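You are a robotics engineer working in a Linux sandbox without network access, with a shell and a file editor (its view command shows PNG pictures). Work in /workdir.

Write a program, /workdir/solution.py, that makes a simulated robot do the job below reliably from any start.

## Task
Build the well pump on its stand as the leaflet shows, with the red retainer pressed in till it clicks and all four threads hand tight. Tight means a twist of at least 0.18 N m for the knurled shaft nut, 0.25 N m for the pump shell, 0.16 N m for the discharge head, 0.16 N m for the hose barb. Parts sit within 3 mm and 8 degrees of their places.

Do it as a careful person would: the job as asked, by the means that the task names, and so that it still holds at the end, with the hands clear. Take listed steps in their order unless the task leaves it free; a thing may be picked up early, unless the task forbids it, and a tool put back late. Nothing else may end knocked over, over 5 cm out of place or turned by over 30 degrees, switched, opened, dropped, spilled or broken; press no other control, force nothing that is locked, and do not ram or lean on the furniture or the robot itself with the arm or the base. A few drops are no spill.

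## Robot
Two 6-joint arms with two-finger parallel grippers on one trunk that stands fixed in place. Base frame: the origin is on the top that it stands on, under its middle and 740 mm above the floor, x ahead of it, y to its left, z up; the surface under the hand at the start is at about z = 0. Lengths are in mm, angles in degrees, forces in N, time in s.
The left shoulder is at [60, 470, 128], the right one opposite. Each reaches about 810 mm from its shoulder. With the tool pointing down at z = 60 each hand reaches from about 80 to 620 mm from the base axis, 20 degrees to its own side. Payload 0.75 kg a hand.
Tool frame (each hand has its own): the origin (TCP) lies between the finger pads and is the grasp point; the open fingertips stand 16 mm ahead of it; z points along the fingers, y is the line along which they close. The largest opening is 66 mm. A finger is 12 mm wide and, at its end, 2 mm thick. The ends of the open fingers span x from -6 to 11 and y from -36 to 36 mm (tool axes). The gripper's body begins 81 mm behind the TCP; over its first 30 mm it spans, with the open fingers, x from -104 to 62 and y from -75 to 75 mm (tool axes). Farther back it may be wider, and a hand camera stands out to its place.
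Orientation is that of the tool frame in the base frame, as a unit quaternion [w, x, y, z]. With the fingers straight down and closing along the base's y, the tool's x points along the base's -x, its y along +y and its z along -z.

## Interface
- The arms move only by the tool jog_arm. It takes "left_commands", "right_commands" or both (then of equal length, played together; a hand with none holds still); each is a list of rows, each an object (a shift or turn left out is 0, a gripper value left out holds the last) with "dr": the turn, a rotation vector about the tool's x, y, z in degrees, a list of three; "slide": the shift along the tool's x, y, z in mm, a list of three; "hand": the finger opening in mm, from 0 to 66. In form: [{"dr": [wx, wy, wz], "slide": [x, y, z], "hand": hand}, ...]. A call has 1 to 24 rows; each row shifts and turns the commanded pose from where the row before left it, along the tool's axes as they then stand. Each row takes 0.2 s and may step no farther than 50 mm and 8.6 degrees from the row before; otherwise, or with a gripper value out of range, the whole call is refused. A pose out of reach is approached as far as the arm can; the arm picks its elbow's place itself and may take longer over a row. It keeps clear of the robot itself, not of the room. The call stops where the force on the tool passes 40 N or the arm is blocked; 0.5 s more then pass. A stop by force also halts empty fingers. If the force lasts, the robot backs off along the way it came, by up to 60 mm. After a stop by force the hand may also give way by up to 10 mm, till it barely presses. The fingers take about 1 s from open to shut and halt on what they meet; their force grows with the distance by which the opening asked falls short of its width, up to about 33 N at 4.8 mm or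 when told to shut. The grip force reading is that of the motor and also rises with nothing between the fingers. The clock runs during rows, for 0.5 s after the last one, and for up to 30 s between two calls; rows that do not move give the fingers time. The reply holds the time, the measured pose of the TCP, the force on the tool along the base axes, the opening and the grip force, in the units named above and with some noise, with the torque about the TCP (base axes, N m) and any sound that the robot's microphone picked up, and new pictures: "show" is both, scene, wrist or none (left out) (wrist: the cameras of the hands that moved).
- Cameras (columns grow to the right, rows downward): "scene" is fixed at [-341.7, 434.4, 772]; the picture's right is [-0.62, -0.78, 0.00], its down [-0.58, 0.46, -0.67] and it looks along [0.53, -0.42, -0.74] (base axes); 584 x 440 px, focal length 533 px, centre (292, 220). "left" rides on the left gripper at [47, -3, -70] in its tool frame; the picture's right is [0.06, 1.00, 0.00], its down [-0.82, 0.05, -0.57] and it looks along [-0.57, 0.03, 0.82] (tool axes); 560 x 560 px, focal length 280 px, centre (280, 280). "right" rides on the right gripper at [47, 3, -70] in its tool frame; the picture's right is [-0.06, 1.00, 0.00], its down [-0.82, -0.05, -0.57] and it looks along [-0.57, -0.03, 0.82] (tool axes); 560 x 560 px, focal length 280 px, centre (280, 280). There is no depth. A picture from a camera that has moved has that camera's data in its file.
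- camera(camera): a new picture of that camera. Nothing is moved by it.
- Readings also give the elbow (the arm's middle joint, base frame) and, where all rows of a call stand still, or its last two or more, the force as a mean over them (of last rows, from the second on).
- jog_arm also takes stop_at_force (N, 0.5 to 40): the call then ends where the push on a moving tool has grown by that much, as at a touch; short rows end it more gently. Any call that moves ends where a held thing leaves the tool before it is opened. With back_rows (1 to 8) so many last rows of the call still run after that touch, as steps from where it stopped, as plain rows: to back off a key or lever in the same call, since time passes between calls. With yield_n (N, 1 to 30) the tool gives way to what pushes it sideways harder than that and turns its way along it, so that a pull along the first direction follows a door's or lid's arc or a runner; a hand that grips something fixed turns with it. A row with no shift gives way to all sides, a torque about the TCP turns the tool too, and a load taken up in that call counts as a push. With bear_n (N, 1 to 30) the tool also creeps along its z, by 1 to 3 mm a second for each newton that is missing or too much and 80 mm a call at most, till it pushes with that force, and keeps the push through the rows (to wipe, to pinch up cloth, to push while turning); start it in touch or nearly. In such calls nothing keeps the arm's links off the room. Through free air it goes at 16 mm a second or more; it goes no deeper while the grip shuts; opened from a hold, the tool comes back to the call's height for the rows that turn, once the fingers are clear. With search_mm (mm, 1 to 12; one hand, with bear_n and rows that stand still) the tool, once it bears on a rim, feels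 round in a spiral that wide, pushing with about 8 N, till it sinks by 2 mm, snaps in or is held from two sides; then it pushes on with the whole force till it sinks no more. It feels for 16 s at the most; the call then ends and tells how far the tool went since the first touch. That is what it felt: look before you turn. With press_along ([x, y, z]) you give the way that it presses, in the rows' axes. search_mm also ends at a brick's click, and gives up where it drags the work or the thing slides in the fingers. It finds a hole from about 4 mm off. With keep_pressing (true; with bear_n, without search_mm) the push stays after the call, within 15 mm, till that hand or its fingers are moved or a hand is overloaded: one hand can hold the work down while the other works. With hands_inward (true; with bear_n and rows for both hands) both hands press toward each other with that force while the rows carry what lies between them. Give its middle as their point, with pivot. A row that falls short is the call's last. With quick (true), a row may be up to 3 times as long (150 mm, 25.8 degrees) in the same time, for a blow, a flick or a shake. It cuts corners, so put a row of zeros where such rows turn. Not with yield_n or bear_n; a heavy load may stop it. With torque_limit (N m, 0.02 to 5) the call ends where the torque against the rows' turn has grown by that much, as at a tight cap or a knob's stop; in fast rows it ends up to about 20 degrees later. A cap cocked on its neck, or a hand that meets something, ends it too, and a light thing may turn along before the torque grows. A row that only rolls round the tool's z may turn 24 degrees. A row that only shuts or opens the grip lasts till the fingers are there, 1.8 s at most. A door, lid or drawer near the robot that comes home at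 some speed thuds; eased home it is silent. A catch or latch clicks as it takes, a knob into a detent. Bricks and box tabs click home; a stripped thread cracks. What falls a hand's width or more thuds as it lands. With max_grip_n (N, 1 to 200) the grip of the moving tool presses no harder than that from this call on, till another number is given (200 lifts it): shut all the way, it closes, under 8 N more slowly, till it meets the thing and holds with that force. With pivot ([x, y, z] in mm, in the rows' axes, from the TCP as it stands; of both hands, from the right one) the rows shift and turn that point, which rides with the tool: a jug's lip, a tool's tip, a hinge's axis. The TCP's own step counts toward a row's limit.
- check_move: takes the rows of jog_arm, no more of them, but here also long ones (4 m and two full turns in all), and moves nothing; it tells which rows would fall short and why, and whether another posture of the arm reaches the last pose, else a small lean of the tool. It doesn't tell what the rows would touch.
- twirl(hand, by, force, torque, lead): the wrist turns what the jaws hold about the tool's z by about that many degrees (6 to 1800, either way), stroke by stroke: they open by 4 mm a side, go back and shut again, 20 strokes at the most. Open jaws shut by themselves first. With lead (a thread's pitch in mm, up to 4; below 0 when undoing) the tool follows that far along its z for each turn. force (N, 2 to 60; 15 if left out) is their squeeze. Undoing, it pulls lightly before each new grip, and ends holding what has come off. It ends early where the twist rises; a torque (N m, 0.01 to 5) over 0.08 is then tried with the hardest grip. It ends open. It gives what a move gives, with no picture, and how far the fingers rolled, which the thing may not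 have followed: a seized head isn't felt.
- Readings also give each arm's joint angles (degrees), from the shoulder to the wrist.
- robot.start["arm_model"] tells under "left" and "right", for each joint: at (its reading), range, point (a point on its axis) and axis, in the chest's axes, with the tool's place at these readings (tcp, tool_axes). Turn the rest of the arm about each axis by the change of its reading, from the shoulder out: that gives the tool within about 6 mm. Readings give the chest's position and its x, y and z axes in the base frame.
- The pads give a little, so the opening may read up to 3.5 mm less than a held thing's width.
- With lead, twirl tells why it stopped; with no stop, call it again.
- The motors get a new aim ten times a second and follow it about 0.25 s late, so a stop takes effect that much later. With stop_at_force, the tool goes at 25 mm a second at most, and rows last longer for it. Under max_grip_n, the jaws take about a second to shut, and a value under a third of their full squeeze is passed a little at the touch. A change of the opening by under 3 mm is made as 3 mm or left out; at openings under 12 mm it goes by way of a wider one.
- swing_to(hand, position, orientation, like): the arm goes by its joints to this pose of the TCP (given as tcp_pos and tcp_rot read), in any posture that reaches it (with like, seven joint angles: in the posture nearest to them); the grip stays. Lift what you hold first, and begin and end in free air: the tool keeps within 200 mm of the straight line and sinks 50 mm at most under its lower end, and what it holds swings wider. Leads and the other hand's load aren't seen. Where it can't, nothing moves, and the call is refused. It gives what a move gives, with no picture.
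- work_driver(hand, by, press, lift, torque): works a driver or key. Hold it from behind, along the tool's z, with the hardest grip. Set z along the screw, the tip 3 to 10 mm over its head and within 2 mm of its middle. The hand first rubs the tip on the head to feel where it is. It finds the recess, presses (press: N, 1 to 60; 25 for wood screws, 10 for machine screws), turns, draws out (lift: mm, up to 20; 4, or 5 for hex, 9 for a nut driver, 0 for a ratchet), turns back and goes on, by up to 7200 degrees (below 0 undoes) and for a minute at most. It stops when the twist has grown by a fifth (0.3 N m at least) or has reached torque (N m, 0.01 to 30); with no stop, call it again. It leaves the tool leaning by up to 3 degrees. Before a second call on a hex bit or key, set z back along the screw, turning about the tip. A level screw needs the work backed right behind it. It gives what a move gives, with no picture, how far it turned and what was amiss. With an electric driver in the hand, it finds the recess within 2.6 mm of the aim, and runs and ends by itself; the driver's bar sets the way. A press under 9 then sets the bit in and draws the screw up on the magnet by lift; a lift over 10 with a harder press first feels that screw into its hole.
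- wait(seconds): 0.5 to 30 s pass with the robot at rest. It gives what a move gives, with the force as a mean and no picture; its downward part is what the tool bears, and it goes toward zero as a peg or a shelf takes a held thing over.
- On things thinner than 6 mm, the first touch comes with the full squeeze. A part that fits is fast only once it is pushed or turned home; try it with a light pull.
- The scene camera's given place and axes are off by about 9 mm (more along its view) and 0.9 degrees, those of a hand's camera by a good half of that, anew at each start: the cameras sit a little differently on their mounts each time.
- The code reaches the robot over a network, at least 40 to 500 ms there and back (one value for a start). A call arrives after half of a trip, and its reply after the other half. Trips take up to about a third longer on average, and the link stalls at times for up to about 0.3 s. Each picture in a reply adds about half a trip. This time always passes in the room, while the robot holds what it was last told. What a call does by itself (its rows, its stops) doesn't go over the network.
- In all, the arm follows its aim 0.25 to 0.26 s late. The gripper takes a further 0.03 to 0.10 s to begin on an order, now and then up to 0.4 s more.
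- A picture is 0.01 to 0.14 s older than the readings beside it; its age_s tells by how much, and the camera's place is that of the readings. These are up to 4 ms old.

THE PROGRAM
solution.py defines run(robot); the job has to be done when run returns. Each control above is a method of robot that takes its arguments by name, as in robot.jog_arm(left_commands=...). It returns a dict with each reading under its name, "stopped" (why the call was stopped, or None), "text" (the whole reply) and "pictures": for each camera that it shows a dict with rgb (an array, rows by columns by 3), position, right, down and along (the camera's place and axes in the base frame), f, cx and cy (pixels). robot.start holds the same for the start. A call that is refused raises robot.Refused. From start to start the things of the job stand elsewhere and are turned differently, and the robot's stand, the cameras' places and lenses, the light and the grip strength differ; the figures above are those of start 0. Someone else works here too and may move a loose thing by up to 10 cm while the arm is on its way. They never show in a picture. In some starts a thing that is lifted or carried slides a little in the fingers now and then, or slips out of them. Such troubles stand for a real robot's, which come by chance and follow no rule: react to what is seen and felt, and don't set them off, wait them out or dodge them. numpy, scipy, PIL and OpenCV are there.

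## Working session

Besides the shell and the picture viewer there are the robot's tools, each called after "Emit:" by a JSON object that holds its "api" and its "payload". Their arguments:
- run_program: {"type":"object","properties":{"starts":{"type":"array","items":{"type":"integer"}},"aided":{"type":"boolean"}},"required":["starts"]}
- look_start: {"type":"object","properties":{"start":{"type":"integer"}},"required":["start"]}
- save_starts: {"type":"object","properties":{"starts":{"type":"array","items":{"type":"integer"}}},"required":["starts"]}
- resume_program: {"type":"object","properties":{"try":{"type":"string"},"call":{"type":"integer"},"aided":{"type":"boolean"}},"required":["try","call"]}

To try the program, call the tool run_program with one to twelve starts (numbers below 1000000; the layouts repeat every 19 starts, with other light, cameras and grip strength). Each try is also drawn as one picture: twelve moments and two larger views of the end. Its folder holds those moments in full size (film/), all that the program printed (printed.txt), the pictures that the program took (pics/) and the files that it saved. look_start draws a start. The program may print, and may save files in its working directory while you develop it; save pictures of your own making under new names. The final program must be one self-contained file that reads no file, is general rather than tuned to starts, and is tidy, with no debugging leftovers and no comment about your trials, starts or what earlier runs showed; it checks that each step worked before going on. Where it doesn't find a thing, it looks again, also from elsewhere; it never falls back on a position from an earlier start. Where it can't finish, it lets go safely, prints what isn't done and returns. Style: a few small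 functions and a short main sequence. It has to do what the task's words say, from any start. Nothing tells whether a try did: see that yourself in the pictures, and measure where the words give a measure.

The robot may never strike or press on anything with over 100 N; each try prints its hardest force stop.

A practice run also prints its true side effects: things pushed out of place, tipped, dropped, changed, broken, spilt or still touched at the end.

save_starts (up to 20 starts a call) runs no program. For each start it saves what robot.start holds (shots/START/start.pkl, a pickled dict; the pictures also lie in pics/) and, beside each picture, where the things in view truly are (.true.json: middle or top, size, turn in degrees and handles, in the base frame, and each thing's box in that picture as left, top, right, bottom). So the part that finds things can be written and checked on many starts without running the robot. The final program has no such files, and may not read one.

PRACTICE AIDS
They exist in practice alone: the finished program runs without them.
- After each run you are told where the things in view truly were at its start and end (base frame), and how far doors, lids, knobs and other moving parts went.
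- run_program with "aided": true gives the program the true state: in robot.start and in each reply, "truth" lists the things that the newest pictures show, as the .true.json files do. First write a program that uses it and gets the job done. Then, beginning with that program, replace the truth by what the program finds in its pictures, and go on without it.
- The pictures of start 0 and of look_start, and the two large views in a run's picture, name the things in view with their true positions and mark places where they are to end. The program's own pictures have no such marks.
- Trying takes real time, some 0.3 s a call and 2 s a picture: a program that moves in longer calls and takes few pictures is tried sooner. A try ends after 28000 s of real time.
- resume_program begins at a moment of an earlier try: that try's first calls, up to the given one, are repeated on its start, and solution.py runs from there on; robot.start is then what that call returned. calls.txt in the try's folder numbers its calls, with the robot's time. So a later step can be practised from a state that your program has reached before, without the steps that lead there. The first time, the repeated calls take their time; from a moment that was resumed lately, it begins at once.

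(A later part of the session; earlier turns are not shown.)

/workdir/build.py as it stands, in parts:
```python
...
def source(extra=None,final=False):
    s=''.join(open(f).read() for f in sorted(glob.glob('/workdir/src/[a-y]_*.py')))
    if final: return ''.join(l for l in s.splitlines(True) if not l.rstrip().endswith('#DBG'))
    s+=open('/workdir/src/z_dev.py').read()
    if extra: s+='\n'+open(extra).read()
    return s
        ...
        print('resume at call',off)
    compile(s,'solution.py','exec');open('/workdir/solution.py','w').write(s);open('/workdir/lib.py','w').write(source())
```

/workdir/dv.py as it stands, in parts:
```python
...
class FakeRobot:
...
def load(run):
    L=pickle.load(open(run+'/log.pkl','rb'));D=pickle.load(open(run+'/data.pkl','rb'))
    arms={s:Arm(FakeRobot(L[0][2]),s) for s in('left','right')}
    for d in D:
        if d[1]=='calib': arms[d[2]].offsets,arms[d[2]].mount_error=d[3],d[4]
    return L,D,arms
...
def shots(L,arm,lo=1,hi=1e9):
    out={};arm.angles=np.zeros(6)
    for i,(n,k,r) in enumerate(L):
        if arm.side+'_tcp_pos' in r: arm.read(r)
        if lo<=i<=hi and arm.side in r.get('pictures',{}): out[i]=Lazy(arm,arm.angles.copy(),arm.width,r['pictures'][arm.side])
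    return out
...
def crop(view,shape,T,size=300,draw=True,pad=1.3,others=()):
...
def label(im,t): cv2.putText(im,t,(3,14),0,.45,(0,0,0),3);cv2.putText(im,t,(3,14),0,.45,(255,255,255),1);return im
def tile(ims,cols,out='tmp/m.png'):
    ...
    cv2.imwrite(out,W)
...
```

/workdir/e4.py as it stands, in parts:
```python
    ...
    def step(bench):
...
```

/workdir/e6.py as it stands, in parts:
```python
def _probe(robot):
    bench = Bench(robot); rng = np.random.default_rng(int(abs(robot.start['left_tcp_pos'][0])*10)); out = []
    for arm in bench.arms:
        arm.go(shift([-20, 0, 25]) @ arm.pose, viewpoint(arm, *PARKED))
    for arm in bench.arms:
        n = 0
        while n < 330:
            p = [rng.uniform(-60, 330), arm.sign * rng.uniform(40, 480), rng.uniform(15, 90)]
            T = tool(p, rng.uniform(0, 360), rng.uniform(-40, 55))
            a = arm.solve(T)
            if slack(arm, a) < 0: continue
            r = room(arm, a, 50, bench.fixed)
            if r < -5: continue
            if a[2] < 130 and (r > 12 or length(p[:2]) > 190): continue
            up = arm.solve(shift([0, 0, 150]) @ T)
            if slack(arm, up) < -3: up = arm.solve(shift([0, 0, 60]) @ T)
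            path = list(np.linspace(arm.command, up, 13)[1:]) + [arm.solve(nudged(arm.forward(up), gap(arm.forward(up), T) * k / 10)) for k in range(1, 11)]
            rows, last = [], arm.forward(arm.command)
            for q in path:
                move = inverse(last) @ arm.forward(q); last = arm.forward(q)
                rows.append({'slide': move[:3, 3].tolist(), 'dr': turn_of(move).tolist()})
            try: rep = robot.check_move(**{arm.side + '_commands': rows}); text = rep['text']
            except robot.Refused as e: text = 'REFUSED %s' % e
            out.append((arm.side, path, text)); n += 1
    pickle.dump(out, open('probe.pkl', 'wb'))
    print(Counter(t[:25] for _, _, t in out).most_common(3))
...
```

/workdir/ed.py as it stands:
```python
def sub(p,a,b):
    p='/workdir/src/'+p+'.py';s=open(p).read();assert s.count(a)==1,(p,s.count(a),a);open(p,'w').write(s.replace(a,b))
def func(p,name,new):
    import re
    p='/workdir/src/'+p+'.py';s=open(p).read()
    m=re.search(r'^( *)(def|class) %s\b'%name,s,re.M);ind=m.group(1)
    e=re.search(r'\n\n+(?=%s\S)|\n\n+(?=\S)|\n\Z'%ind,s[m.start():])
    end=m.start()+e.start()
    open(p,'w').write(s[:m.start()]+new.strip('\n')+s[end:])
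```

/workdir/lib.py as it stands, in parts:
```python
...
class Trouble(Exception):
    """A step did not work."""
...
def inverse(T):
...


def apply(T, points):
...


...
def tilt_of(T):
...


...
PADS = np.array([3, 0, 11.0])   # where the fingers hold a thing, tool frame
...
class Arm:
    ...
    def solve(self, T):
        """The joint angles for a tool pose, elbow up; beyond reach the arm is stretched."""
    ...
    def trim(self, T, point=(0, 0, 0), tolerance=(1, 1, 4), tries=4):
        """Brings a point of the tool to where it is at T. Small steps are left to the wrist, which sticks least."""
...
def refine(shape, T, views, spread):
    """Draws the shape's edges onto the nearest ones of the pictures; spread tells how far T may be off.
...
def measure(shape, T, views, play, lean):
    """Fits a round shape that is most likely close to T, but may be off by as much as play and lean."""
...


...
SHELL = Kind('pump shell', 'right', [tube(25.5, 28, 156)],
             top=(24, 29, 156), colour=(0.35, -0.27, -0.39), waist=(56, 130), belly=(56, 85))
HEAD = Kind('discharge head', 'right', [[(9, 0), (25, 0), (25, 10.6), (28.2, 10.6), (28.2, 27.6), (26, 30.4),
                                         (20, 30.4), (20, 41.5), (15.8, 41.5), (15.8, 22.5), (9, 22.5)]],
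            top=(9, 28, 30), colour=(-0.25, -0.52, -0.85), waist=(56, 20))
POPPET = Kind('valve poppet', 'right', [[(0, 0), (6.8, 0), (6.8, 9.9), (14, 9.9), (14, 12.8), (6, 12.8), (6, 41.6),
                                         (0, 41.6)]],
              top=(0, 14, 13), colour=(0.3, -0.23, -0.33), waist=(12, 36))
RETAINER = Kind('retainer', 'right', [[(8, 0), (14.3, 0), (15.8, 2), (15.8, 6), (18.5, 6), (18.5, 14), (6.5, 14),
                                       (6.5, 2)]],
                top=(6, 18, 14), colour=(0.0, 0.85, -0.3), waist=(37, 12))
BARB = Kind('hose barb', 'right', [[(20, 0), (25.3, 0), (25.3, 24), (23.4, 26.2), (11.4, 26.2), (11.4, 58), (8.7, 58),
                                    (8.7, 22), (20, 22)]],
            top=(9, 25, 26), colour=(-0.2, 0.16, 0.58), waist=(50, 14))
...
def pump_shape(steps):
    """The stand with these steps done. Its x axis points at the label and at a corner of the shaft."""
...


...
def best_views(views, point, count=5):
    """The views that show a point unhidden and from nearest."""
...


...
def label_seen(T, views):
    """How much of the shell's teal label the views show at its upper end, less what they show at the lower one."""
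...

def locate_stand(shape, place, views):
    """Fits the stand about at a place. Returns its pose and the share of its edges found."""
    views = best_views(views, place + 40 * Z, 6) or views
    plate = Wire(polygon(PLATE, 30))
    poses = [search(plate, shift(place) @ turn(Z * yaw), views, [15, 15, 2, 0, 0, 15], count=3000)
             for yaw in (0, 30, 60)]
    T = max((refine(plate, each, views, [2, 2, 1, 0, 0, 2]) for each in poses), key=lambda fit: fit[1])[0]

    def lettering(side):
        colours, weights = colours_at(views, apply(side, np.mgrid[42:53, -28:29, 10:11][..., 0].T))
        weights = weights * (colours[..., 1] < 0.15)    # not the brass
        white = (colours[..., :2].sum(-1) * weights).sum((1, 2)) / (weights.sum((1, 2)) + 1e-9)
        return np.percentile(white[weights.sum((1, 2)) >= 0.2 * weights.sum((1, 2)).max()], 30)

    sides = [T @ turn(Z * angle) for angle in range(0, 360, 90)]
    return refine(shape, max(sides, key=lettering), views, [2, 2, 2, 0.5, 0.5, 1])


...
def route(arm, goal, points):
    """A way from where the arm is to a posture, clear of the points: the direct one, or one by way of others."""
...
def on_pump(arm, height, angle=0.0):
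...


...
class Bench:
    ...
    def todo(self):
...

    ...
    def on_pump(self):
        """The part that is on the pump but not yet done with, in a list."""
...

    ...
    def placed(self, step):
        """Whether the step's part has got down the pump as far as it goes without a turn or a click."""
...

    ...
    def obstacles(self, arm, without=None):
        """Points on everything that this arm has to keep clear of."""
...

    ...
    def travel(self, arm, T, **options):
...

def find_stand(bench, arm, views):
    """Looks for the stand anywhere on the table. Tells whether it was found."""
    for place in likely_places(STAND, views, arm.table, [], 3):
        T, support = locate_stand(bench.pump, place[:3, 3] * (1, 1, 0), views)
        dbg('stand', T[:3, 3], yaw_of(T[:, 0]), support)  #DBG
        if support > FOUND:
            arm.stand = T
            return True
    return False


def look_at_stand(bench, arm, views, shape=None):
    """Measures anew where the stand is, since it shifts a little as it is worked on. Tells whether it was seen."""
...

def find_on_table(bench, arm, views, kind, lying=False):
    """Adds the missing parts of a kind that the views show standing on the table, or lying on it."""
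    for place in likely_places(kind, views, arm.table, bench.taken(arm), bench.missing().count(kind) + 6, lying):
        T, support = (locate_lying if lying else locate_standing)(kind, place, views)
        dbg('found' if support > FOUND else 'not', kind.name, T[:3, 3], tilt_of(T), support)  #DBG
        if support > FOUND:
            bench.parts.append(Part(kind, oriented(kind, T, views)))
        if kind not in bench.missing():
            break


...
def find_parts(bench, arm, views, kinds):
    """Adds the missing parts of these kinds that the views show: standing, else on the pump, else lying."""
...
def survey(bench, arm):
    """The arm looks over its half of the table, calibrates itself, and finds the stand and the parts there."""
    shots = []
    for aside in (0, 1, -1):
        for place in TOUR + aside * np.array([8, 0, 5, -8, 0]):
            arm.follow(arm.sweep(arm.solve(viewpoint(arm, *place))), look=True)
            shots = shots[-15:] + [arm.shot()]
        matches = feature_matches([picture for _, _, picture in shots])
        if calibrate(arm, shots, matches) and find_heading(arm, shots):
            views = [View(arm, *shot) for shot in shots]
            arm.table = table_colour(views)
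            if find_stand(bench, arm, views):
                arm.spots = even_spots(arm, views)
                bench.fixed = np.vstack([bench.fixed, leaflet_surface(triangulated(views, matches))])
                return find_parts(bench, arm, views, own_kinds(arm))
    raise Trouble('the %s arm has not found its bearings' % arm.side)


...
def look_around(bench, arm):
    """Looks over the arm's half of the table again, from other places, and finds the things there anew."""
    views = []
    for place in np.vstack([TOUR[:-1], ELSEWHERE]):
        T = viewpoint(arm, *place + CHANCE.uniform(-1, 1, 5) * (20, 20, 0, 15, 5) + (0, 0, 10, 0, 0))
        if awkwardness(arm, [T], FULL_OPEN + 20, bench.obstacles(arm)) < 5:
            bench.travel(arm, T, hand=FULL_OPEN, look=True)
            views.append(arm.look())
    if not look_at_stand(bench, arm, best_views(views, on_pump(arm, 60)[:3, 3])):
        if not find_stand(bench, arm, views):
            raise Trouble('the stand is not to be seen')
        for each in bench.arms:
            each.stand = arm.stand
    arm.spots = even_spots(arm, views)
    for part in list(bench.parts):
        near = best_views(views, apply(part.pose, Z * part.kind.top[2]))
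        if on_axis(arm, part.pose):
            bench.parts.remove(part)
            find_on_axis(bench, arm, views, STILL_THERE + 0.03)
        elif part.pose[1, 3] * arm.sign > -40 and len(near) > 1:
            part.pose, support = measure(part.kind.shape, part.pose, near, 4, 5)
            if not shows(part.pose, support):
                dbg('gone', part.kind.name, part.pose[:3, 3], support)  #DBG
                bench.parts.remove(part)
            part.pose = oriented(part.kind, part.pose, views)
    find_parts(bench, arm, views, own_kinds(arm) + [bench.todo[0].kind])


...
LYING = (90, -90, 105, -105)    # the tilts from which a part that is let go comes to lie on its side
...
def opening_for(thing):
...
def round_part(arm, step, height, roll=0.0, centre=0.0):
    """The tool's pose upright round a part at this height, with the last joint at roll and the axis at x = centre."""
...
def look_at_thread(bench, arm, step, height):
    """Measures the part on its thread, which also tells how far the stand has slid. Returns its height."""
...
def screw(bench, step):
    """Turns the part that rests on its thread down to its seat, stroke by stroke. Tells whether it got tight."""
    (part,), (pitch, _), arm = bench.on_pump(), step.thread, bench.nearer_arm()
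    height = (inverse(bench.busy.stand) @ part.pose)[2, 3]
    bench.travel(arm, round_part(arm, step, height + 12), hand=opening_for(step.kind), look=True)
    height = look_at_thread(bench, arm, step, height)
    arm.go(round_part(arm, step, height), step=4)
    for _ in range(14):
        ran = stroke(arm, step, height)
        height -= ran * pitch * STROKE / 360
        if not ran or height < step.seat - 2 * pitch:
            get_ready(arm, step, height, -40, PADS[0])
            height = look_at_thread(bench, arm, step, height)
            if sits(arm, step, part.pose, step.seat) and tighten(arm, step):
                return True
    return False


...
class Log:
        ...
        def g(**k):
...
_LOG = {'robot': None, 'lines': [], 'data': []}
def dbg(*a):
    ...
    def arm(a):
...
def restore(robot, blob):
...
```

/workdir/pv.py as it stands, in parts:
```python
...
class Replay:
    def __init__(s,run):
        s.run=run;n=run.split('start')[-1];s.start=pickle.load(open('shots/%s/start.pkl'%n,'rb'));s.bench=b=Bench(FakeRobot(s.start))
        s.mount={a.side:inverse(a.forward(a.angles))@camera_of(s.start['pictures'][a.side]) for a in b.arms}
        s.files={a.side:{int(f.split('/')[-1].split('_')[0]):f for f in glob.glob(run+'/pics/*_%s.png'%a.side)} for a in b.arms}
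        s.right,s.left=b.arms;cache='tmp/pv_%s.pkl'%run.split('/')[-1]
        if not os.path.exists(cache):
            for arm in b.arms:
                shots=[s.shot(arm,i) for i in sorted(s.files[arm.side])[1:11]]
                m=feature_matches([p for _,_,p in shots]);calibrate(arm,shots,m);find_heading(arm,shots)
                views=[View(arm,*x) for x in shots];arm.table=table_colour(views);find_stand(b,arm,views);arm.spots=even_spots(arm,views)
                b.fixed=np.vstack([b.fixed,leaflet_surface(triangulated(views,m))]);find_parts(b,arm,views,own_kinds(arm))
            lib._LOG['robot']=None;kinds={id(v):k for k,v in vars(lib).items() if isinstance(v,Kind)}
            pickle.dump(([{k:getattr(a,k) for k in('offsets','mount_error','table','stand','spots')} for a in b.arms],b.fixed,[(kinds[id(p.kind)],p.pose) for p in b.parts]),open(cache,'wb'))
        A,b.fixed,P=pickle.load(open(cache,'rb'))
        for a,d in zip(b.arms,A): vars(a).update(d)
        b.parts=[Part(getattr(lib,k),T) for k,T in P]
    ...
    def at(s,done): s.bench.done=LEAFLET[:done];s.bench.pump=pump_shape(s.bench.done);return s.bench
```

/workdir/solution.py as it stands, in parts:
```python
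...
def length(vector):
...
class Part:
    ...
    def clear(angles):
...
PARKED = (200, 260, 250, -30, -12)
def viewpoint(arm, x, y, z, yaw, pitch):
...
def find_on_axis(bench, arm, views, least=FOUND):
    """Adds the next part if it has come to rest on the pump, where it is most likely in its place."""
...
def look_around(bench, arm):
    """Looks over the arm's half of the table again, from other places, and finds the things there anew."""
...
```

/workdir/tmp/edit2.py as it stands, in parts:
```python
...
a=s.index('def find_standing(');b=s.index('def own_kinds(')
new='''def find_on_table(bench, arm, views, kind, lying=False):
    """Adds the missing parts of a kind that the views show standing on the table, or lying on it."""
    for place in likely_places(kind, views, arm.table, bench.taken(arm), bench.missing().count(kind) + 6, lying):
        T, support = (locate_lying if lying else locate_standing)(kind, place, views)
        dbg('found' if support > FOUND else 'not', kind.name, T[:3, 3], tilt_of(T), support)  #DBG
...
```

```bash
cd /workdir; python - <<'E'
import sys;sys.path.insert(0,'/workdir')
from ed import *
sub('h_bench','''def find_stand(bench, arm, views):''','''def find_stand(arm, views, shape):''')
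sub('h_bench','''locate_stand(bench.pump, place''','''locate_stand(shape, place''')
sub('h_bench','''            if find_stand(bench, arm, views):
                arm.spots''','''            if find_stand(arm, views, bench.pump):
                arm.spots''')
sub('h_bench','''    if not look_at_stand(bench, arm, best_views(views, on_pump(arm, 60)[:3, 3])):
        if not find_stand(bench, arm, views):
            raise Trouble('the stand is not to be seen')
        for each in bench.arms:
            each.stand = arm.stand
''','''    find_stand_again(bench, arm, views)
''')
sub('h_bench','''def find_on_table(''','''def find_stand_again(bench, arm, views):
    """Finds the stand where it was, or else anywhere. The next part may be on it already and hide the others."""
    shapes, near = (bench.pump, pump_shape(bench.done + bench.todo[:1])), best_views(views, on_pump(arm, 60)[:3, 3])
    if not any(look_at_stand(bench, arm, near, shape) for shape in shapes):
        if not any(find_stand(arm, views, shape) for shape in shapes):
            raise Trouble('the stand is not to be seen')
        for each in bench.arms:
            each.stand = arm.stand


def find_on_table(''')
sub('j_build','''    bench.travel(arm, round_part(arm, step, height + 12), hand=opening_for(step.kind), look=True)
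    height = look_at_thread(bench, arm, step, height)
''','''    above = step.kind.top[2] - step.kind.waist[1] + 8    # the fingertips stay over its rim till they are set right
    bench.travel(arm, round_part(arm, step, height + above), hand=opening_for(step.kind), look=True)
    height = look_at_thread(bench, arm, step, height)
    arm.trim(round_part(arm, step, height + above), PADS * Z, (2, 2, 5))
''')
import build
open('/workdir/lib.py','w').write(build.source())
E
sed -i 's/find_stand(b,arm,views)/find_stand(arm,views,b.pump)/' pv.py; diff -r bak/src_051 src
cat > t21.py <<'E'
"""every on-axis state: is the stand recognised, the part found and judged placed? uses look-arounds of final runs"""
from pv import *
np.set_printoptions(precision=1,suppress=True,linewidth=200)
lib._LOG['echo']=False
r=Replay('runs/052_start103');b=r.at(13);arm=b.busy=r.right;step=b.todo[0];S=arm.stand.copy()
b.parts=[p for p in b.parts if p.kind in(HEAD,POPPET,RETAINER,BARB)];P=list(b.parts)
for lo,hi in ((641,652),(655,668),(671,684),(687,699),(702,715),(718,730),(734,746),(749,762)):
    views=r.views(arm,lo,hi);arm.stand=S.copy();b.parts=list(P)
    find_stand_again(b,arm,views);find_parts(b,arm,views,[SHELL])
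    Q=inverse(arm.stand)@b.parts[-1].pose
    start=arm.solve(views[-1].tool)-arm.offsets;arm.angles=start;arm.width=66
    path=route(arm,arm.solve(round_part(arm,step,Q[2,3]+34)),b.obstacles(arm))
    print(lo,Q[:3,3],round(tilt_of(Q),1),b.placed(step),'route',len(path))
E
./py t21.py
```

```text
diff -r bak/src_051/h_bench.py src/h_bench.py
112c112
< def find_stand(bench, arm, views):
---
> def find_stand(arm, views, shape):
115c115
<         T, support = locate_stand(bench.pump, place[:3, 3] * (1, 1, 0), views)
---
>         T, support = locate_stand(shape, place[:3, 3] * (1, 1, 0), views)
123c123
< def look_at_stand(bench, arm, views):
---
> def look_at_stand(bench, arm, views, shape=None):
125,126c125,127
<     close, wide = (refine(bench.pump, T, views, [2, 2, 0, 0.5, 0.5, 1])
<                    for T in (arm.stand, search(bench.pump, arm.stand, views, [6, 6, 0, 0, 0, 8], count=800)))
---
>     shape = shape or bench.pump
>     close, wide = (refine(shape, T, views, [2, 2, 0, 0.5, 0.5, 1])
>                    for T in (arm.stand, search(shape, arm.stand, views, [6, 6, 0, 0, 0, 8], count=800)))
133a135,144
> def find_stand_again(bench, arm, views):
>     """Finds the stand where it was, or else anywhere. The next part may be on it already and hide the others."""
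>     shapes, near = (bench.pump, pump_shape(bench.done + bench.todo[:1])), best_views(views, on_pump(arm, 60)[:3, 3])
>     if not any(look_at_stand(bench, arm, near, shape) for shape in shapes):
>         if not any(find_stand(arm, views, shape) for shape in shapes):
>             raise Trouble('the stand is not to be seen')
>         for each in bench.arms:
>             each.stand = arm.stand
> 
> 
184c195
<             if find_stand(bench, arm, views):
---
>             if find_stand(arm, views, bench.pump):
210,214c221
<     if not look_at_stand(bench, arm, best_views(views, on_pump(arm, 60)[:3, 3])):
<         if not find_stand(bench, arm, views):
<             raise Trouble('the stand is not to be seen')
<         for each in bench.arms:
<             each.stand = arm.stand
---
>     find_stand_again(bench, arm, views)
diff -r bak/src_051/j_build.py src/j_build.py
211c211,212
<     bench.travel(arm, round_part(arm, step, height + 12), hand=opening_for(step.kind), look=True)
---
>     above = step.kind.top[2] - step.kind.waist[1] + 8    # the fingertips stay over its rim till they are set right
>     bench.travel(arm, round_part(arm, step, height + above), hand=opening_for(step.kind), look=True)
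212a214
>     arm.trim(round_part(arm, step, height + above), PADS * Z, (2, 2, 5))
641 [-0.3 -0.1 50.5] 0.1 True route 6
655 [-0.1 -0.1 50.4] 0.1 True route 7
671 [-0.3 -0.1 50.3] 0.1 True route 7
687 [-0.3 -0.2 50.3] 0.2 True route 6
702 [-0.4 -0.2 50.4] 0.1 True route 7
718 [ 0.1 -0.1 50.5] 0.2 True route 6
734 [-0.  -0.  50.5] 0.0 True route 6
749 [-0.1 -0.1 50.5] 0.1 True route 7
```

```bash
cd /workdir; python - <<'E'
import pickle
for n in (103,97,95): print(n,pickle.load(open('shots/%d/start.pkl'%n,'rb'))['left_tcp_pos'])
M={m:pickle.load(open('shots/%d/start.pkl'%n,'rb'))['left_tcp_pos'] for m,n in (('B',103),('A',97),('E',95))}
open('e8.py','w').write('''
STARTS = %r
_fit, _stroke, _install, _tighten, _find_parts, _run0 = fit, stroke, install, tighten, find_parts, run
MODE = ['']; ONCE = Counter(); CHOSEN = (0, 1, 2, 9, 10, 11, 12, 13, 14, 15, 16, 17)
def nth(*key):
    ONCE[key] += 1
    return ONCE[key]
def fit(bench, arm, step):
    _fit(bench, arm, step)
    n = len(bench.done)
    if MODE[0] in 'BE' and n in CHOSEN and bench.placed(step) and nth('fit', n) == 1:
        if MODE[0] == 'E':
            other = [a for a in bench.arms if a is not bench.busy][0]
            bench.travel(other, viewpoint(other, *PARKED))
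        bench.parts.remove(*bench.on_pump())
        raise Trouble('INJ %%d' %% n)
def stroke(arm, step, height):
    if MODE[0] == 'A' and nth('stroke', step.kind.name) == 3:
        raise Trouble('INJ stroke')
    return _stroke(arm, step, height)
def tighten(arm, step):
    ok = _tighten(arm, step)
    if MODE[0] == 'A' and step.kind in (SHELL, BARB) and nth('tight', step.kind.name) == 1:
        raise Trouble('INJ tight')
    return ok
PROBE = [False]
def find_parts(bench, arm, views, kinds):
    _find_parts(bench, arm, views, kinds)
    if PROBE[0]:
        dbg('EMPTY', bench.todo[0].kind.name); find_on_axis(bench, arm, views, 9)
def install(bench, step):
    if MODE[0] == 'A' and len(bench.done) in (0, 10, 11, 12, 13, 14, 15, 16, 17):
        PROBE[0] = True
        with suppress(Trouble):
            look_around(bench, [a for a in bench.arms if a.side == step.kind.side][0])
        PROBE[0] = False
    _install(bench, step)
def run(robot):
    MODE[0] = min(STARTS, key=lambda m: length(np.subtract(STARTS[m], robot.start['left_tcp_pos'])))
    ONCE.clear(); print('mode', MODE[0])
    _run0(robot)
''' % M)
E
python build.py -x e8.py; python -c "import solution"; rm -rf bak/src_053; cp -r src bak/src_053
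```

```text
103 [321.9, 267.3, 273.4]
97 [269.7, 230.6, 311.7]
95 [281.5, 215.4, 317.3]
```

Emit:
{"api": "run_program", "payload": {"starts": [103,97,95], "aided": true}}

```text
start 103: the program ran to its end; ended at 2295 s after 960 calls; force stops 0; side effects: none; picture: runs/054_start103/film.png
truly, at the start (base frame, mm): pump stand middle [177.0, -25.0, 93.0], turned 177.0 degrees; impeller middle [86.0, 277.0, 18.0], turned -103.0 degrees; diffuser middle [247.0, 336.0, 19.0], turned -178.0 degrees; impeller middle [93.0, 204.0, 18.0], turned -121.0 degrees; diffuser middle [247.0, 215.0, 19.0], turned -90.0 degrees; impeller middle [115.0, 111.0, 18.0], turned -135.0 degrees; diffuser middle [247.0, 105.0, 19.0], turned -106.0 degrees; impeller middle [23.0, 297.0, 18.0], turned -90.0 degrees; diffuser middle [172.0, 331.0, 19.0], turned 171.0 degrees; impeller middle [23.0, 215.0, 18.0], turned -90.0 degrees; diffuser middle [173.0, 215.0, 19.0], turned -90.0 degrees; inlet screen middle [67.0, -215.0, 21.0], turned -84.0 degrees; bearing sleeve middle [173.0, 133.0, 14.0], turned -90.0 degrees; valve poppet middle [148.0, -206.0, 29.0], turned -10.0 degrees; knurled shaft nut middle [23.0, 133.0, 14.0], turned -90.0 degrees; pump shell middle [225.0, -270.0, 86.0], turned -90.0 degrees
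truly, at the end (base frame, mm): pump stand middle [176.0, -24.0, 93.0], turned 174.0 degrees; inlet screen middle [176.0, -24.0, 31.0], turned 69.0 degrees; valve poppet middle [176.0, -24.0, 225.0], turned -8.0 degrees; pump shell middle [176.0, -24.0, 122.0], turned -101.0 degrees; discharge head middle [176.0, -24.0, 211.0], turned 95.0 degrees; valve retainer middle [176.0, -24.0, 233.0], turned -96.0 degrees; hose barb middle [176.0, -24.0, 249.0], turned -152.0 degrees; casing board middle [135.0, -225.0, 7.0], turned -90.0 degrees; stage board middle [135.0, 215.0, 4.0], turned -90.0 degrees; well pump leaflet middle [410.0, 46.0, 133.0], turned -90.0 degrees
mode B
Trying again: INJ 0
Trying again: INJ 1
Trying again: INJ 2
Trying again: there is no free way for the left arm
Trying again: INJ 9
Trying again: INJ 10
Trying again: INJ 11
Trying again: INJ 12
The shaft nut took a twist of 0.45 N m.
Trying again: the pump shell slipped out of the fingers
Trying again: INJ 13
The pump shell took a twist of 0.58 N m.
Trying again: INJ 14
The discharge head took a twist of 0.37 N m.
Trying again: INJ 15
Trying again: INJ 16
Trying again: INJ 17
The hose barb took a twist of 0.37 N m.
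The pump is built.

start 97: the program ran to its end; ended at 2453 s after 1187 calls; force stops 0; side effects: none; picture: runs/054_start97/film.png
truly, at the start (base frame, mm): pump stand middle [186.0, -30.0, 93.0], turned -158.0 degrees; impeller middle [87.0, 317.0, 18.0], turned 131.0 degrees; diffuser middle [271.0, 321.0, 19.0], turned -152.0 degrees; impeller middle [96.0, 216.0, 18.0], turned -91.0 degrees; diffuser middle [246.0, 214.0, 19.0], turned -91.0 degrees; impeller middle [95.0, 134.0, 18.0], turned -91.0 degrees; diffuser middle [237.0, 110.0, 19.0], turned 146.0 degrees; impeller middle [22.0, 325.0, 18.0], turned -89.0 degrees; diffuser middle [163.0, 308.0, 19.0], turned -2.0 degrees; impeller middle [22.0, 216.0, 18.0], turned -91.0 degrees; diffuser middle [183.0, 236.0, 19.0], turned 178.0 degrees; inlet screen middle [-20.0, -186.0, 18.0], turned -105.0 degrees; bearing sleeve middle [148.0, 148.0, 14.0], turned 105.0 degrees; valve poppet middle [165.0, -190.0, 29.0], turned 139.0 degrees; knurled shaft nut middle [43.0, 126.0, 14.0], turned 37.0 degrees; pump shell middle [225.0, -270.0, 86.0], turned -90.0 degrees
truly, at the end (base frame, mm): pump stand middle [187.0, -30.0, 93.0], turned -159.0 degrees; diffuser middle [187.0, -30.0, 128.0], turned 173.0 degrees; diffuser middle [187.0, -30.0, 108.0], turned 118.0 degrees; diffuser middle [187.0, -30.0, 68.0], turned -12.0 degrees; impeller middle [187.0, -31.0, 150.0], turned 81.0 degrees; diffuser middle [187.0, -30.0, 148.0], turned 117.0 degrees; diffuser middle [187.0, -30.0, 88.0], turned 70.0 degrees; inlet screen middle [187.0, -30.0, 31.0], turned -118.0 degrees; bearing sleeve middle [187.0, -31.0, 166.0], turned 115.0 degrees; valve poppet middle [187.0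, -31.0, 225.0], turned 165.0 degrees; knurled shaft nut middle [187.0, -30.0, 178.0], turned 7.0 degrees; pump shell middle [187.0, -30.0, 122.0], turned -106.0 degrees; discharge head middle [187.0, -30.0, 211.0], turned -9.0 degrees; hose barb middle [187.0, -30.0, 249.0], turned -74.0 degrees; casing board middle [135.0, -225.0, 7.0], turned -90.0 degrees; stage board middle [134.0, 215.0, 4.0], turned -91.0 degrees
mode A
Trying again: the impeller is not where it was
Trying again: INJ stroke
The shaft nut took a twist of 0.45 N m.
Trying again: no pump shell is to be seen
Trying again: INJ stroke
The pump shell took a twist of 0.58 N m.
Trying again: INJ tight
The pump shell took a twist of 0.69 N m.
Trying again: INJ stroke
The discharge head took a twist of 0.66 N m.
Trying again: INJ stroke
The hose barb took a twist of 0.84 N m.
Trying again: INJ tight
The hose barb took a twist of 0.60 N m.
The pump is built.

start 95: the program ran to its end; ended at 2400 s after 1134 calls; force stops 2, the hardest at 41 N; side effects: none; picture: runs/054_start95/film.png
truly, at the start (base frame, mm): pump stand middle [195.0, -36.0, 93.0], turned -82.0 degrees; impeller middle [95.0, 284.0, 18.0], turned 66.0 degrees; diffuser middle [243.0, 352.0, 17.0], turned 162.0 degrees; impeller middle [97.0, 215.0, 18.0], turned -90.0 degrees; diffuser middle [247.0, 215.0, 19.0], turned -90.0 degrees; impeller middle [114.0, 119.0, 18.0], turned 12.0 degrees; diffuser middle [247.0, 133.0, 19.0], turned -90.0 degrees; impeller middle [29.0, 321.0, 18.0], turned -173.0 degrees; diffuser middle [173.0, 297.0, 19.0], turned -90.0 degrees; impeller middle [23.0, 215.0, 18.0], turned -90.0 degrees; diffuser middle [173.0, 215.0, 19.0], turned -90.0 degrees; inlet screen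 middle [61.0, -181.0, 21.0], turned -61.0 degrees; bearing sleeve middle [173.0, 160.0, 14.0], turned 19.0 degrees; valve poppet middle [129.0, -181.0, 29.0], turned -89.0 degrees; knurled shaft nut middle [-12.0, 127.0, 14.0], turned 169.0 degrees; pump shell middle [220.0, -269.0, 86.0], turned -89.0 degrees
truly, at the end (base frame, mm): pump stand middle [192.0, -34.0, 93.0], turned -87.0 degrees; inlet screen middle [192.0, -34.0, 31.0], turned 87.0 degrees; pump shell middle [192.0, -34.0, 122.0], turned -26.0 degrees; discharge head middle [192.0, -34.0, 211.0], turned -134.0 degrees; hose barb middle [192.0, -34.0, 249.0], turned -73.0 degrees; casing board middle [129.0, -227.0, 7.0], turned -89.0 degrees; stage board middle [135.0, 215.0, 4.0], turned -90.0 degrees; well pump leaflet middle [453.0, -58.0, 133.0], turned -76.0 degrees
mode E
Trying again: INJ 0
Trying again: INJ 1
Trying again: INJ 2
Trying again: the impeller is not home
Trying again: the impeller is not home
Trying again: INJ 9
Trying again: INJ 10
Trying again: INJ 11
Trying again: INJ 12
The shaft nut took a twist of 0.45 N m.
Trying again: the fingers missed the pump shell
Trying again: the fingers missed the pump shell
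Trying again: INJ 13
The pump shell took a twist of 0.27 N m.
The pump shell took a twist of 0.88 N m.
Trying again: INJ 14
The discharge head took a twist of 0.66 N m.
Trying again: INJ 15
Trying again: INJ 16
Trying again: INJ 17
The hose barb took a twist of 0.37 N m.
The pump is built.
```

```bash
cd /workdir; python build.py final
python - <<'E'
import re
for r in ('103','97','95'):
    print('==',r);cur=[];tag=''
    L=[l.rstrip() for l in open('runs/054_start%s/dbg.txt'%r)]
    name=''
    for i,l in enumerate(L):
        w=l.split()
        if len(w)>3 and w[2]=='=====': name=' '.join(w[3:])
        if len(w)>2 and w[2]=='EMPTY': tag='EMPTY'
        if 'on axis' in l:
            v=[float(x) for x in re.findall(r'-?\d+\.?\d*(?:e-?\d+)?',l.split('on axis')[1])];cur.append(v)
            if i+1==len(L) or 'on axis' not in L[i+1]:
                cur.sort(key=lambda v:-v[-1]);print('  ',w[0],name[:16].ljust(16),tag.ljust(5),' | '.join('%.2f z%.0f r%.0f t%.0f'%(v[4],v[2],(v[0]**2+v[1]**2)**.5,v[3]) for v in cur[:2]));cur=[];tag=''
E
```

```text
== 103
   71 s0 inlet screen        0.67 z20 r1 t1 | 0.67 z19 r1 t1
   122 s1 impeller            0.63 z61 r0 t1 | 0.63 z61 r0 t1
   169 s2 diffuser            0.60 z56 r1 t1 | 0.60 z56 r1 t1
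   408 s9 impeller            0.68 z140 r1 t1 | 0.68 z140 r1 t1
   446 s10 diffuser           0.61 z137 r1 t0 | 0.60 z137 r1 t0
   481 s11 bearing slee       0.65 z160 r0 t0 | 0.65 z160 r0 t0
   520 s12 shaft nut          0.71 z179 r0 t1 | 0.71 z179 r1 t1
   644 s13 pump shell         0.68 z50 r0 t0 | 0.68 z50 r0 t0
   728 s14 discharge he       0.54 z196 r1 t0 | 0.54 z196 r0 t0
   822 s15 valve poppet       0.54 z204 r4 t8 | 0.53 z204 r4 t9
   856 s16 retainer           0.55 z227 r1 t0 | 0.55 z227 r1 t1
   904 s17 hose barb          0.62 z226 r1 t0 | 0.61 z226 r1 t0
== 97
   35 s0 inlet screen  EMPTY 0.37 z12 r2 t3 | 0.37 z12 r2 t3
   457 s10 diffuser     EMPTY 0.33 z125 r1 t8 | 0.32 z125 r1 t8
   497 s11 bearing slee EMPTY 0.47 z150 r2 t9 | 0.42 z152 r1 t22
   526 s12 shaft nut    EMPTY 0.32 z189 r13 t19 | 0.31 z172 r11 t24
   606 s12 shaft nut          0.49 z177 r1 t1 | 0.48 z177 r1 t1
   683 s13 pump shell         0.26 z40 r5 t1 | 0.25 z50 r3 t0
   683 s13 pump shell   EMPTY 0.25 z50 r3 t0 | 0.25 z40 r6 t1
   782 s13 pump shell         0.49 z46 r0 t0 | 0.48 z46 r0 t0
   825 s13 pump shell         0.55 z44 r1 t0 | 0.55 z44 r0 t0
   871 s14 discharge he EMPTY 0.22 z183 r3 t19 | 0.20 z186 r17 t26
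   913 s14 discharge he       0.41 z192 r0 t0 | 0.41 z192 r1 t1
   967 s15 valve poppet EMPTY 0.26 z233 r10 t10 | 0.07 z210 r4 t1
   1020 s16 retainer     EMPTY 0.27 z218 r8 t29 | 0.25 z220 r3 t11
   1063 s17 hose barb    EMPTY 0.23 z214 r5 t6 | 0.19 z220 r1 t1
   1113 s17 hose barb          0.51 z222 r1 t0 | 0.51 z222 r0 t0
   1159 s17 hose barb          0.49 z220 r0 t0 | 0.49 z220 r0 t0
== 95
   74 s0 inlet screen        0.75 z18 r1 t0 | 0.75 z18 r1 t0
   129 s1 impeller            0.54 z60 r0 t1 | 0.54 z60 r0 t1
   179 s2 diffuser            0.51 z57 r0 t0 | 0.51 z57 r0 t0
   291 s5 impeller            0.62 z148 r0 t6 | 0.62 z148 r0 t6
   442 s9 impeller            0.70 z149 r0 t6 | 0.70 z150 r1 t6
   482 s9 impeller            0.61 z140 r0 t0 | 0.61 z140 r0 t0
   554 s10 diffuser           0.53 z136 r1 t0 | 0.53 z136 r1 t0
   593 s11 bearing slee       0.55 z159 r0 t1 | 0.55 z159 r0 t1
   626 s12 shaft nut          0.59 z179 r1 t1 | 0.59 z179 r1 t1
   710 s13 pump shell         0.25 z62 r3 t0 | 0.24 z60 r3 t0
   778 s13 pump shell         0.72 z50 r1 t0 | 0.72 z50 r1 t0
   896 s14 discharge he       0.56 z196 r0 t0 | 0.56 z196 r1 t0
   1009 s15 valve poppet       0.57 z204 r6 t8 | 0.51 z205 r3 t10
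   1043 s16 retainer           0.52 z227 r0 t1 | 0.52 z227 r0 t1
   1085 s17 hose barb          0.59 z226 r1 t0 | 0.59 z226 r1 t0
```

```bash
cd /workdir; grep -n -B14 -A8 "no pump shell" runs/054_start97/dbg.txt | grep -v "on axis" | cut -c1-150; echo; awk '/===== s13/{f=1} /INJ 13/{f=0} f' runs/054_start95/dbg.txt | grep -v " press " | cut -c1-170 | head -50
```

```text
692:683 1363s TROUBLE no pump shell is to be seen
693-698 1425s stand [-0.14 -0.32 0.12] 0.40 0.59
694-698 1425s found pump shell [ 223.01 -275.7 9.89] 0.00 0.44
695-698 1425s label 369
696-699 1425s fetch 4.96
697-699 1425s pick right pump shell [ 223.01 -275.7 9.89] 0.00 pitch 10.00
698-700 1432s look pump shell [-0.55 0.7 -2.71 0.12 0.09 -0. ] 0.51
699-701 1435s look pump shell [-0.03 -0.03 1.15 0.05 0.13 0. ] 0.43
700-701 1435s trim [ 0.28 -2. 0.92] [-0.29 0.02 -0.2 ]

684 1470s ===== s13 pump shell
686 1470s pick right pump shell [ -34. -155.8 19.5] 89.44 pitch 70.00
688 1480s look pump shell [-4.22 -0.44 -2.82 -0.77 -0.01 -0.41] 0.74
689 1482s look pump shell [-0.2 -0.87 -6.8 0.1 0. 0.07] 0.48
689 1482s trim [-0.1 -0.6 -6.24] [0.3 0.02 0.12]
690 1483s trim [ 0.01 -0.03 -2.51] [ 0.04 0.14 -0.02]
691 1484s trim [ 0.18 -2.18 -2.78] [-0.97 -0.2 0.09]
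692 1485s trim [ 0.15 -2.21 -2.57] [-0.18 -0.22 -0.41]
694 1488s gripped 0.00 [1.45 4.85 5.2 0.49 0.16 0.07]
694 1488s TROUBLE the fingers missed the pump shell
710 1537s stand [ 0.15 -0.97 0.06] 0.45 0.19
710 1537s not pump shell [ 216.69 -270.81 7.29] 0.35 0.41
710 1537s not pump shell [ 6.71 -31.1 22.87] 23.63 0.23
710 1537s on axis [ 2.86 -1.3 47.65] 0.05 0.23
710 1537s on axis [ 1.81 -3.02 43.03] 0.26 0.23
710 1537s on axis [ 3.06 -1.3 59.7 ] 0.13 0.24
710 1537s on axis [ 3.34 -0.5 61.7 ] 0.28 0.25
710 1537s on axis [-3.18 3.67 67.57] 0.70 0.23
710 1537s on axis [ 3.34 -0.96 84.29] 0.33 0.21
710 1537s on axis [-3.83 1.42 88.48] 0.47 0.20
710 1537s on axis [ -3.97 1.51 101.42] 0.40 0.19
710 1537s on axis [ -3.05 1.83 107.74] 2.15 0.21
710 1537s on axis [ -4.04 1.35 126.77] 0.69 0.18
710 1537s on axis [ -4.26 0.8 133.86] 0.56 0.18
710 1537s on axis [ -6.34 -15.09 151.96] 15.82 0.22
710 1537s on axis [ -0.05 -14.94 157.33] 17.64 0.21
710 1537s on axis [ -5.81 -0.42 161.23] 0.22 0.20
710 1537s found pump shell [ -30.99 -357.41 41.41] 95.92 0.43
710 1537s label 0
712 1537s pick right pump shell [ -30.99 -357.41 41.41] 95.92 pitch 60.00
713 1550s look pump shell [ -8.62 -2.04 -17.98 4.22 -0.09 -1.5 ] 0.65
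714 1552s look pump shell [ 0.61 -4.39 -4.72 0.35 -0. -0.02] 0.38
714 1552s trim [ 0.61 -4.12 -4.06] [ 0.4 0.17 -0.07]
715 1553s trim [ 1.19 0.54 -0.47] [-0.11 -0.19 -0.13]
716 1555s gripped 0.00 [ 1.78 0.86 -1.05 -0.44 -0.42 -0.32]
716 1555s TROUBLE the fingers missed the pump shell
731 1595s stand [-0.02 -0.11 -0.01] 0.47 0.20
731 1595s found pump shell [ 217.23 -270.85 8.79] 0.00 0.45
731 1595s label 535
732 1595s fetch 5.04
732 1595s pick right pump shell [ 217.23 -270.85 8.79] 0.00 pitch 10.00
733 1604s look pump shell [ 0. -0.64 -0.75 -0.03 0.05 0. ] 0.69
734 1606s look pump shell [ 0.01 0.03 -0.07 0.04 0.01 -0. ] 0.65
734 1606s trim [ 0.43 1.09 -0.22] [ 0.13 -0.12 -0.04]
735 1608s gripped 55.70 [ 0.21 1.06 -0.01 -0. -0. 0.18]
736 1610s fitting 1.64 240 50 [72.93 22.99 71.1 -0.82 75.97 5.88]
737 1614s load [-0.68 1.77 1.68 -0.43 0.51 0.08] 0.69 55.70
737 1614s fitting 1.54 250 50 [72.19 22.17 72.01 0.7 75.33 -5.15]
741 1620s trim [ 1.1 0.08 -0. ] [0.26 0.06 0.1 ]
742 1621s trim [-1.5 0.05 0.52] [0.04 0.3 0.28]
```

```bash
cd /workdir; python - <<'E'
import re,glob
from collections import defaultdict
S=defaultdict(list)
for f in sorted(glob.glob('runs/0[45]*_start*/dbg.txt')):
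    first=True
    for l in open(f):
        w=l.split()
        if len(w)>2 and w[2]=='=====': first=False
        m=re.match(r'\d+ \S+ (found|not|gone) ([a-z ]+) \[(.*)\] (.*)',l)
        if m:
            v=[float(x) for x in m.group(4).split()];p=[round(float(x)) for x in m.group(3).split()]
            if m.group(1)=='gone' and 'runs/043' not in f and 'runs/045' not in f: print('gone',f[5:-8],w[0],m.group(2),p,v)
            if m.group(1)=='found' and first and v[0]<45: S[m.group(2)].append(v[1])
            if m.group(1)=='found' and first and v[0]>=45: S['LYING '+m.group(2)].append((v[1],p))
for k,v in S.items(): print(k,len(v),sorted(v)[:12])
E
grep -n "shell" runs/054_start95/dbg.txt | grep "found\|not \|gone" | cut -c1-100;  grep -n "shell" runs/054_start97/dbg.txt | grep "found\|not \|gone" | cut -c1-100; grep -n "shell" runs/054_start103/dbg.txt | grep "found\|not \|gone" | cut -c1-100
```

```text
gone 040_start34 374 shaft nut [-4, 120, 7] [0.13]
gone 040_start36 263 diffuser [249, 211, 8] [0.1]
gone 041_start40 258 impeller [92, 321, 7] [0.15]
gone 041_start45 642 discharge head [131, -256, 35] [0.4]
gone 046_start62 437 shaft nut [-12, 151, 9] [0.41]
gone 054_start95 593 pump shell [217, -271, 8] [0.38]
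gone 054_start97 683 pump shell [222, -275, 10] [0.37]
discharge head 45 [0.49, 0.49, 0.49, 0.5, 0.5, 0.5, 0.5, 0.5, 0.52, 0.52, 0.52, 0.52]
retainer 45 [0.58, 0.59, 0.6, 0.63, 0.63, 0.63, 0.64, 0.64, 0.66, 0.66, 0.66, 0.66]
hose barb 44 [0.5, 0.51, 0.51, 0.51, 0.52, 0.52, 0.53, 0.53, 0.54, 0.55, 0.55, 0.55]
valve poppet 45 [0.55, 0.57, 0.59, 0.59, 0.59, 0.59, 0.61, 0.61, 0.61, 0.62, 0.62, 0.62]
LYING pump shell 10 [(0.54, [208, -254, 41]), (0.63, [124, -351, 28]), (0.67, [193, -411, 27]), (0.67, [278, -343, 29]), (0.69, [185, -359, 38]), (0.7, [214, -215, 36]), (0.71, [184, -359, 37]), (0.72, [203, -365, 37]), (0.76, [214, -216, 36]), (0.78, [279, -344, 29])]
inlet screen 45 [0.49, 0.51, 0.57, 0.57, 0.58, 0.58, 0.59, 0.59, 0.59, 0.6, 0.6, 0.61]
diffuser 225 [0.46, 0.47, 0.48, 0.49, 0.49, 0.49, 0.5, 0.5, 0.5, 0.5, 0.5, 0.51]
impeller 225 [0.55, 0.56, 0.57, 0.57, 0.57, 0.58, 0.59, 0.59, 0.59, 0.59, 0.6, 0.6]
shaft nut 45 [0.45, 0.52, 0.53, 0.53, 0.53, 0.53, 0.54, 0.55, 0.56, 0.56, 0.58, 0.58]
bearing sleeve 45 [0.55, 0.57, 0.58, 0.58, 0.6, 0.62, 0.63, 0.63, 0.64, 0.65, 0.66, 0.66]
pump shell 35 [0.45, 0.47, 0.5, 0.52, 0.52, 0.53, 0.53, 0.54, 0.54, 0.54, 0.55, 0.57]
9:12 33s found pump shell [ 217.87 -271.55 7.59] 0.00 0.59
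619:593 1259s gone pump shell [ 216.79 -271.06 7.89] 0.38
621:593 1259s not pump shell [ 217.49 -270.95 8.02] 0.00 0.37
622:593 1259s found pump shell [ -34.24 -156.91 18.24] 89.73 0.55
711:710 1537s not pump shell [ 216.69 -270.81 7.29] 0.35 0.41
712:710 1537s not pump shell [ 6.71 -31.1 22.87] 23.63 0.23
727:710 1537s found pump shell [ -30.99 -357.41 41.41] 95.92 0.43
737:731 1595s found pump shell [ 217.23 -270.85 8.79] 0.00 0.45
9:12 33s found pump shell [ 223.35 -275.78 10.28] 0.00 0.47
656:683 1363s gone pump shell [ 222.46 -275.09 10.5 ] 0.37
658:683 1363s not pump shell [ 222.8 -275.68 10.78] 0.00 0.37
659:683 1363s not pump shell [ 22.09 -31.5 23.76] 24.52 0.16
674:683 1363s not pump shell [138.64 8.66 -24.45] 67.69 0.23
675:683 1363s not pump shell [120.32 27.18 76.15] 120.68 0.23
676:683 1363s not pump shell [142.58 -88.31 15.81] 83.42 0.22
694:698 1425s found pump shell [ 223.01 -275.7 9.89] 0.00 0.44
9:12 36s found pump shell [ 221.54 -272.85 9.09] 0.00 0.67
622:598 1467s found pump shell [ 219.12 -273.67 9.36] 0.00 0.48
659:644 1577s not pump shell [ 18.15 -25.82 23.5 ] 29.09 0.27
```

```bash
cd /workdir; python - <<'E'
import re,glob
from collections import defaultdict
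S=defaultdict(list);G=[]
for f in sorted(glob.glob('runs/0[45]*_start*/dbg.txt')):
    tilt=0;L=open(f).readlines()
    for i,l in enumerate(L):
        m=re.match(r'\d+ \S+ pick \w+ ([a-z ]+) \[(.*)\] (\S+)',l)
        if m: tilt=float(m.group(3));z=float(m.group(2).split()[2])
        m=re.match(r'\d+ \S+ look ([a-z ]+) \[(.*)\] (.*)',l)
        if m:
            s=float(m.group(3));z+=float(m.group(2).split()[2])
            if 'not where it was' in L[i+1]: G.append((m.group(1)[-6:],s,round(tilt)))
            else: S[m.group(1)+(' LYING' if 45<tilt<150 else '')].append((s,round(z)) if 45<tilt<150 else s)
        m=re.match(r'\d+ \S+ (load|on thread|released pump shell) \[(.*)\] (.*)',l)
        if m and m.group(1)=='on thread': S['thread %d'%(round(float(m.group(2).split()[2])/30))].append(float(m.group(3).split()[1]))
        if m and m.group(1)[0]=='r': S['rel shell'].append(float(m.group(3)))
for k,v in S.items(): print(k,len(v),sorted(v)[:10])
print('shell lying z',sorted(z for s,z in S['pump shell LYING']))
print(sorted(G,key=lambda g:-g[1]))
E
cat > t22.py <<'E'
from dv import *
lib._LOG['echo']=False;ims=[]
for run,lo,hi in (('runs/054_start97',671,683),('runs/054_start95',580,593)):
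    L=pickle.load(open(run+'/log.pkl','rb'));D=pickle.load(open(run+'/data.pkl','rb'))
    st=[d for d in D if d[1]=='state'][0];b=restore(FakeRobot(L[0][2]),st[3]);arm=b.arms[0]
    views=[s() for s in shots(L,arm,lo,hi).values()];p=[p for p in b.parts if p.kind is SHELL][0]
    near=best_views(views,apply(p.pose,Z*156));T,s=measure(SHELL.shape,p.pose,near,4,5);print(run,s,len(views),label_seen(T,views))
    row=[label(crop(v,SHELL.shape,T,size=330,pad=1.1),'%.2f'%refine(SHELL.shape,T,[v],[.01]*6)[1]) for v in near];ims+=row+[row[0]*0]*(5-len(row))
    del L
tile(ims,5)
E
./py t22.py
```

```text
inlet screen 104 [0.45, 0.46, 0.47, 0.49, 0.51, 0.51, 0.51, 0.52, 0.53, 0.53]
impeller 359 [0.47, 0.47, 0.48, 0.48, 0.48, 0.49, 0.5, 0.5, 0.5, 0.51]
diffuser 345 [0.42, 0.44, 0.45, 0.45, 0.46, 0.46, 0.47, 0.48, 0.49, 0.49]
bearing sleeve 96 [0.56, 0.57, 0.58, 0.59, 0.6, 0.6, 0.62, 0.62, 0.62, 0.62]
shaft nut 114 [0.49, 0.54, 0.54, 0.54, 0.54, 0.55, 0.55, 0.55, 0.55, 0.55]
thread 6 107 [0.43, 0.43, 0.45, 0.46, 0.47, 0.47, 0.48, 0.48, 0.49, 0.49]
pump shell LYING 38 [(0.38, 19), (0.48, 10), (0.49, 35), (0.57, 34), (0.63, 37), (0.64, 27), (0.64, 35), (0.65, 23), (0.65, 35), (0.65, 37)]
rel shell 56 [0.31, 0.55, 0.56, 0.56, 0.56, 0.58, 0.6, 0.6, 0.62, 0.62]
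pump shell 102 [0.43, 0.44, 0.45, 0.46, 0.5, 0.51, 0.51, 0.53, 0.53, 0.53]
thread 2 35 [0.56, 0.58, 0.58, 0.58, 0.58, 0.58, 0.59, 0.6, 0.6, 0.61]
discharge head 94 [0.51, 0.53, 0.54, 0.54, 0.55, 0.55, 0.56, 0.56, 0.56, 0.56]
thread 7 60 [0.49, 0.5, 0.5, 0.51, 0.51, 0.51, 0.51, 0.52, 0.52, 0.52]
valve poppet 78 [0.46, 0.51, 0.55, 0.56, 0.57, 0.57, 0.58, 0.58, 0.6, 0.61]
retainer 101 [0.48, 0.49, 0.49, 0.55, 0.55, 0.59, 0.59, 0.61, 0.62, 0.62]
hose barb 96 [0.47, 0.51, 0.51, 0.51, 0.51, 0.52, 0.53, 0.54, 0.54, 0.55]
thread 8 29 [0.56, 0.56, 0.56, 0.56, 0.57, 0.57, 0.58, 0.59, 0.59, 0.59]
thread 1 31 [0.54, 0.57, 0.6, 0.63, 0.64, 0.65, 0.65, 0.65, 0.67, 0.67]
shaft nut LYING 32 [(0.48, 13), (0.51, 13), (0.51, 13), (0.52, 13), (0.52, 13), (0.52, 18), (0.53, 11), (0.53, 11), (0.54, 9), (0.54, 12)]
discharge head LYING 5 [(0.45, 33), (0.53, 35), (0.56, 35), (0.59, 28), (0.63, 28)]
diffuser LYING 10 [(0.45, 34), (0.51, 31), (0.54, 23), (0.58, 33), (0.6, 33), (0.61, 24), (0.64, 26), (0.64, 33), (0.65, 31), (0.7, 22)]
valve poppet LYING 36 [(0.4, 22), (0.43, 19), (0.45, 20), (0.45, 20), (0.45, 21), (0.45, 24), (0.45, 26), (0.45, 26), (0.45, 28), (0.45, 29)]
hose barb LYING 10 [(0.51, 34), (0.51, 40), (0.55, 39), (0.56, 28), (0.59, 26), (0.59, 28), (0.6, 27), (0.61, 34), (0.62, 26), (0.63, 26)]
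inlet screen LYING 2 [(0.65, 30), (0.75, 30)]
shell lying z [10, 17, 19, 23, 27, 27, 28, 28, 28, 28, 28, 28, 28, 28, 34, 34, 35, 35, 35, 35, 35, 35, 35, 35, 37, 37, 37, 37, 37, 37, 38, 39, 39, 39, 39, 40, 41, 42]
[('peller', 0.41, 0), ('ffuser', 0.41, 17), ('ffuser', 0.41, 17), ('ffuser', 0.41, 17), ('ffuser', 0.41, 2), ('poppet', 0.41, 108), ('ffuser', 0.4, 17), ('ffuser', 0.4, 0), ('poppet', 0.4, 107), ('ffuser', 0.4, 0), ('e head', 0.39, 88), ('ffuser', 0.39, 17), ('ffuser', 0.38, 1), ('ffuser', 0.38, 180), ('ffuser', 0.37, 1), ('ffuser', 0.36, 17), ('ffuser', 0.36, 2), ('ffuser', 0.34, 1), ('ffuser', 0.34, 2), ('ffuser', 0.33, 2), ('ffuser', 0.32, 1), ('ffuser', 0.3, 2), ('ffuser', 0.3, 2), ('peller', 0.24, 0), ('ft nut', 0.15, 0), ('ft nut', 0.14, 0), ('peller', 0.14, 0), ('peller', 0.14, 0), ('peller', 0.11, 0), ('sleeve', 0.11, 0), ('ffuser', 0.1, 0), ('peller', 0.07, 0)]
runs/054_start97 0.37333169917909687 13 374
runs/054_start95 0.4208237893672042 13 583
```

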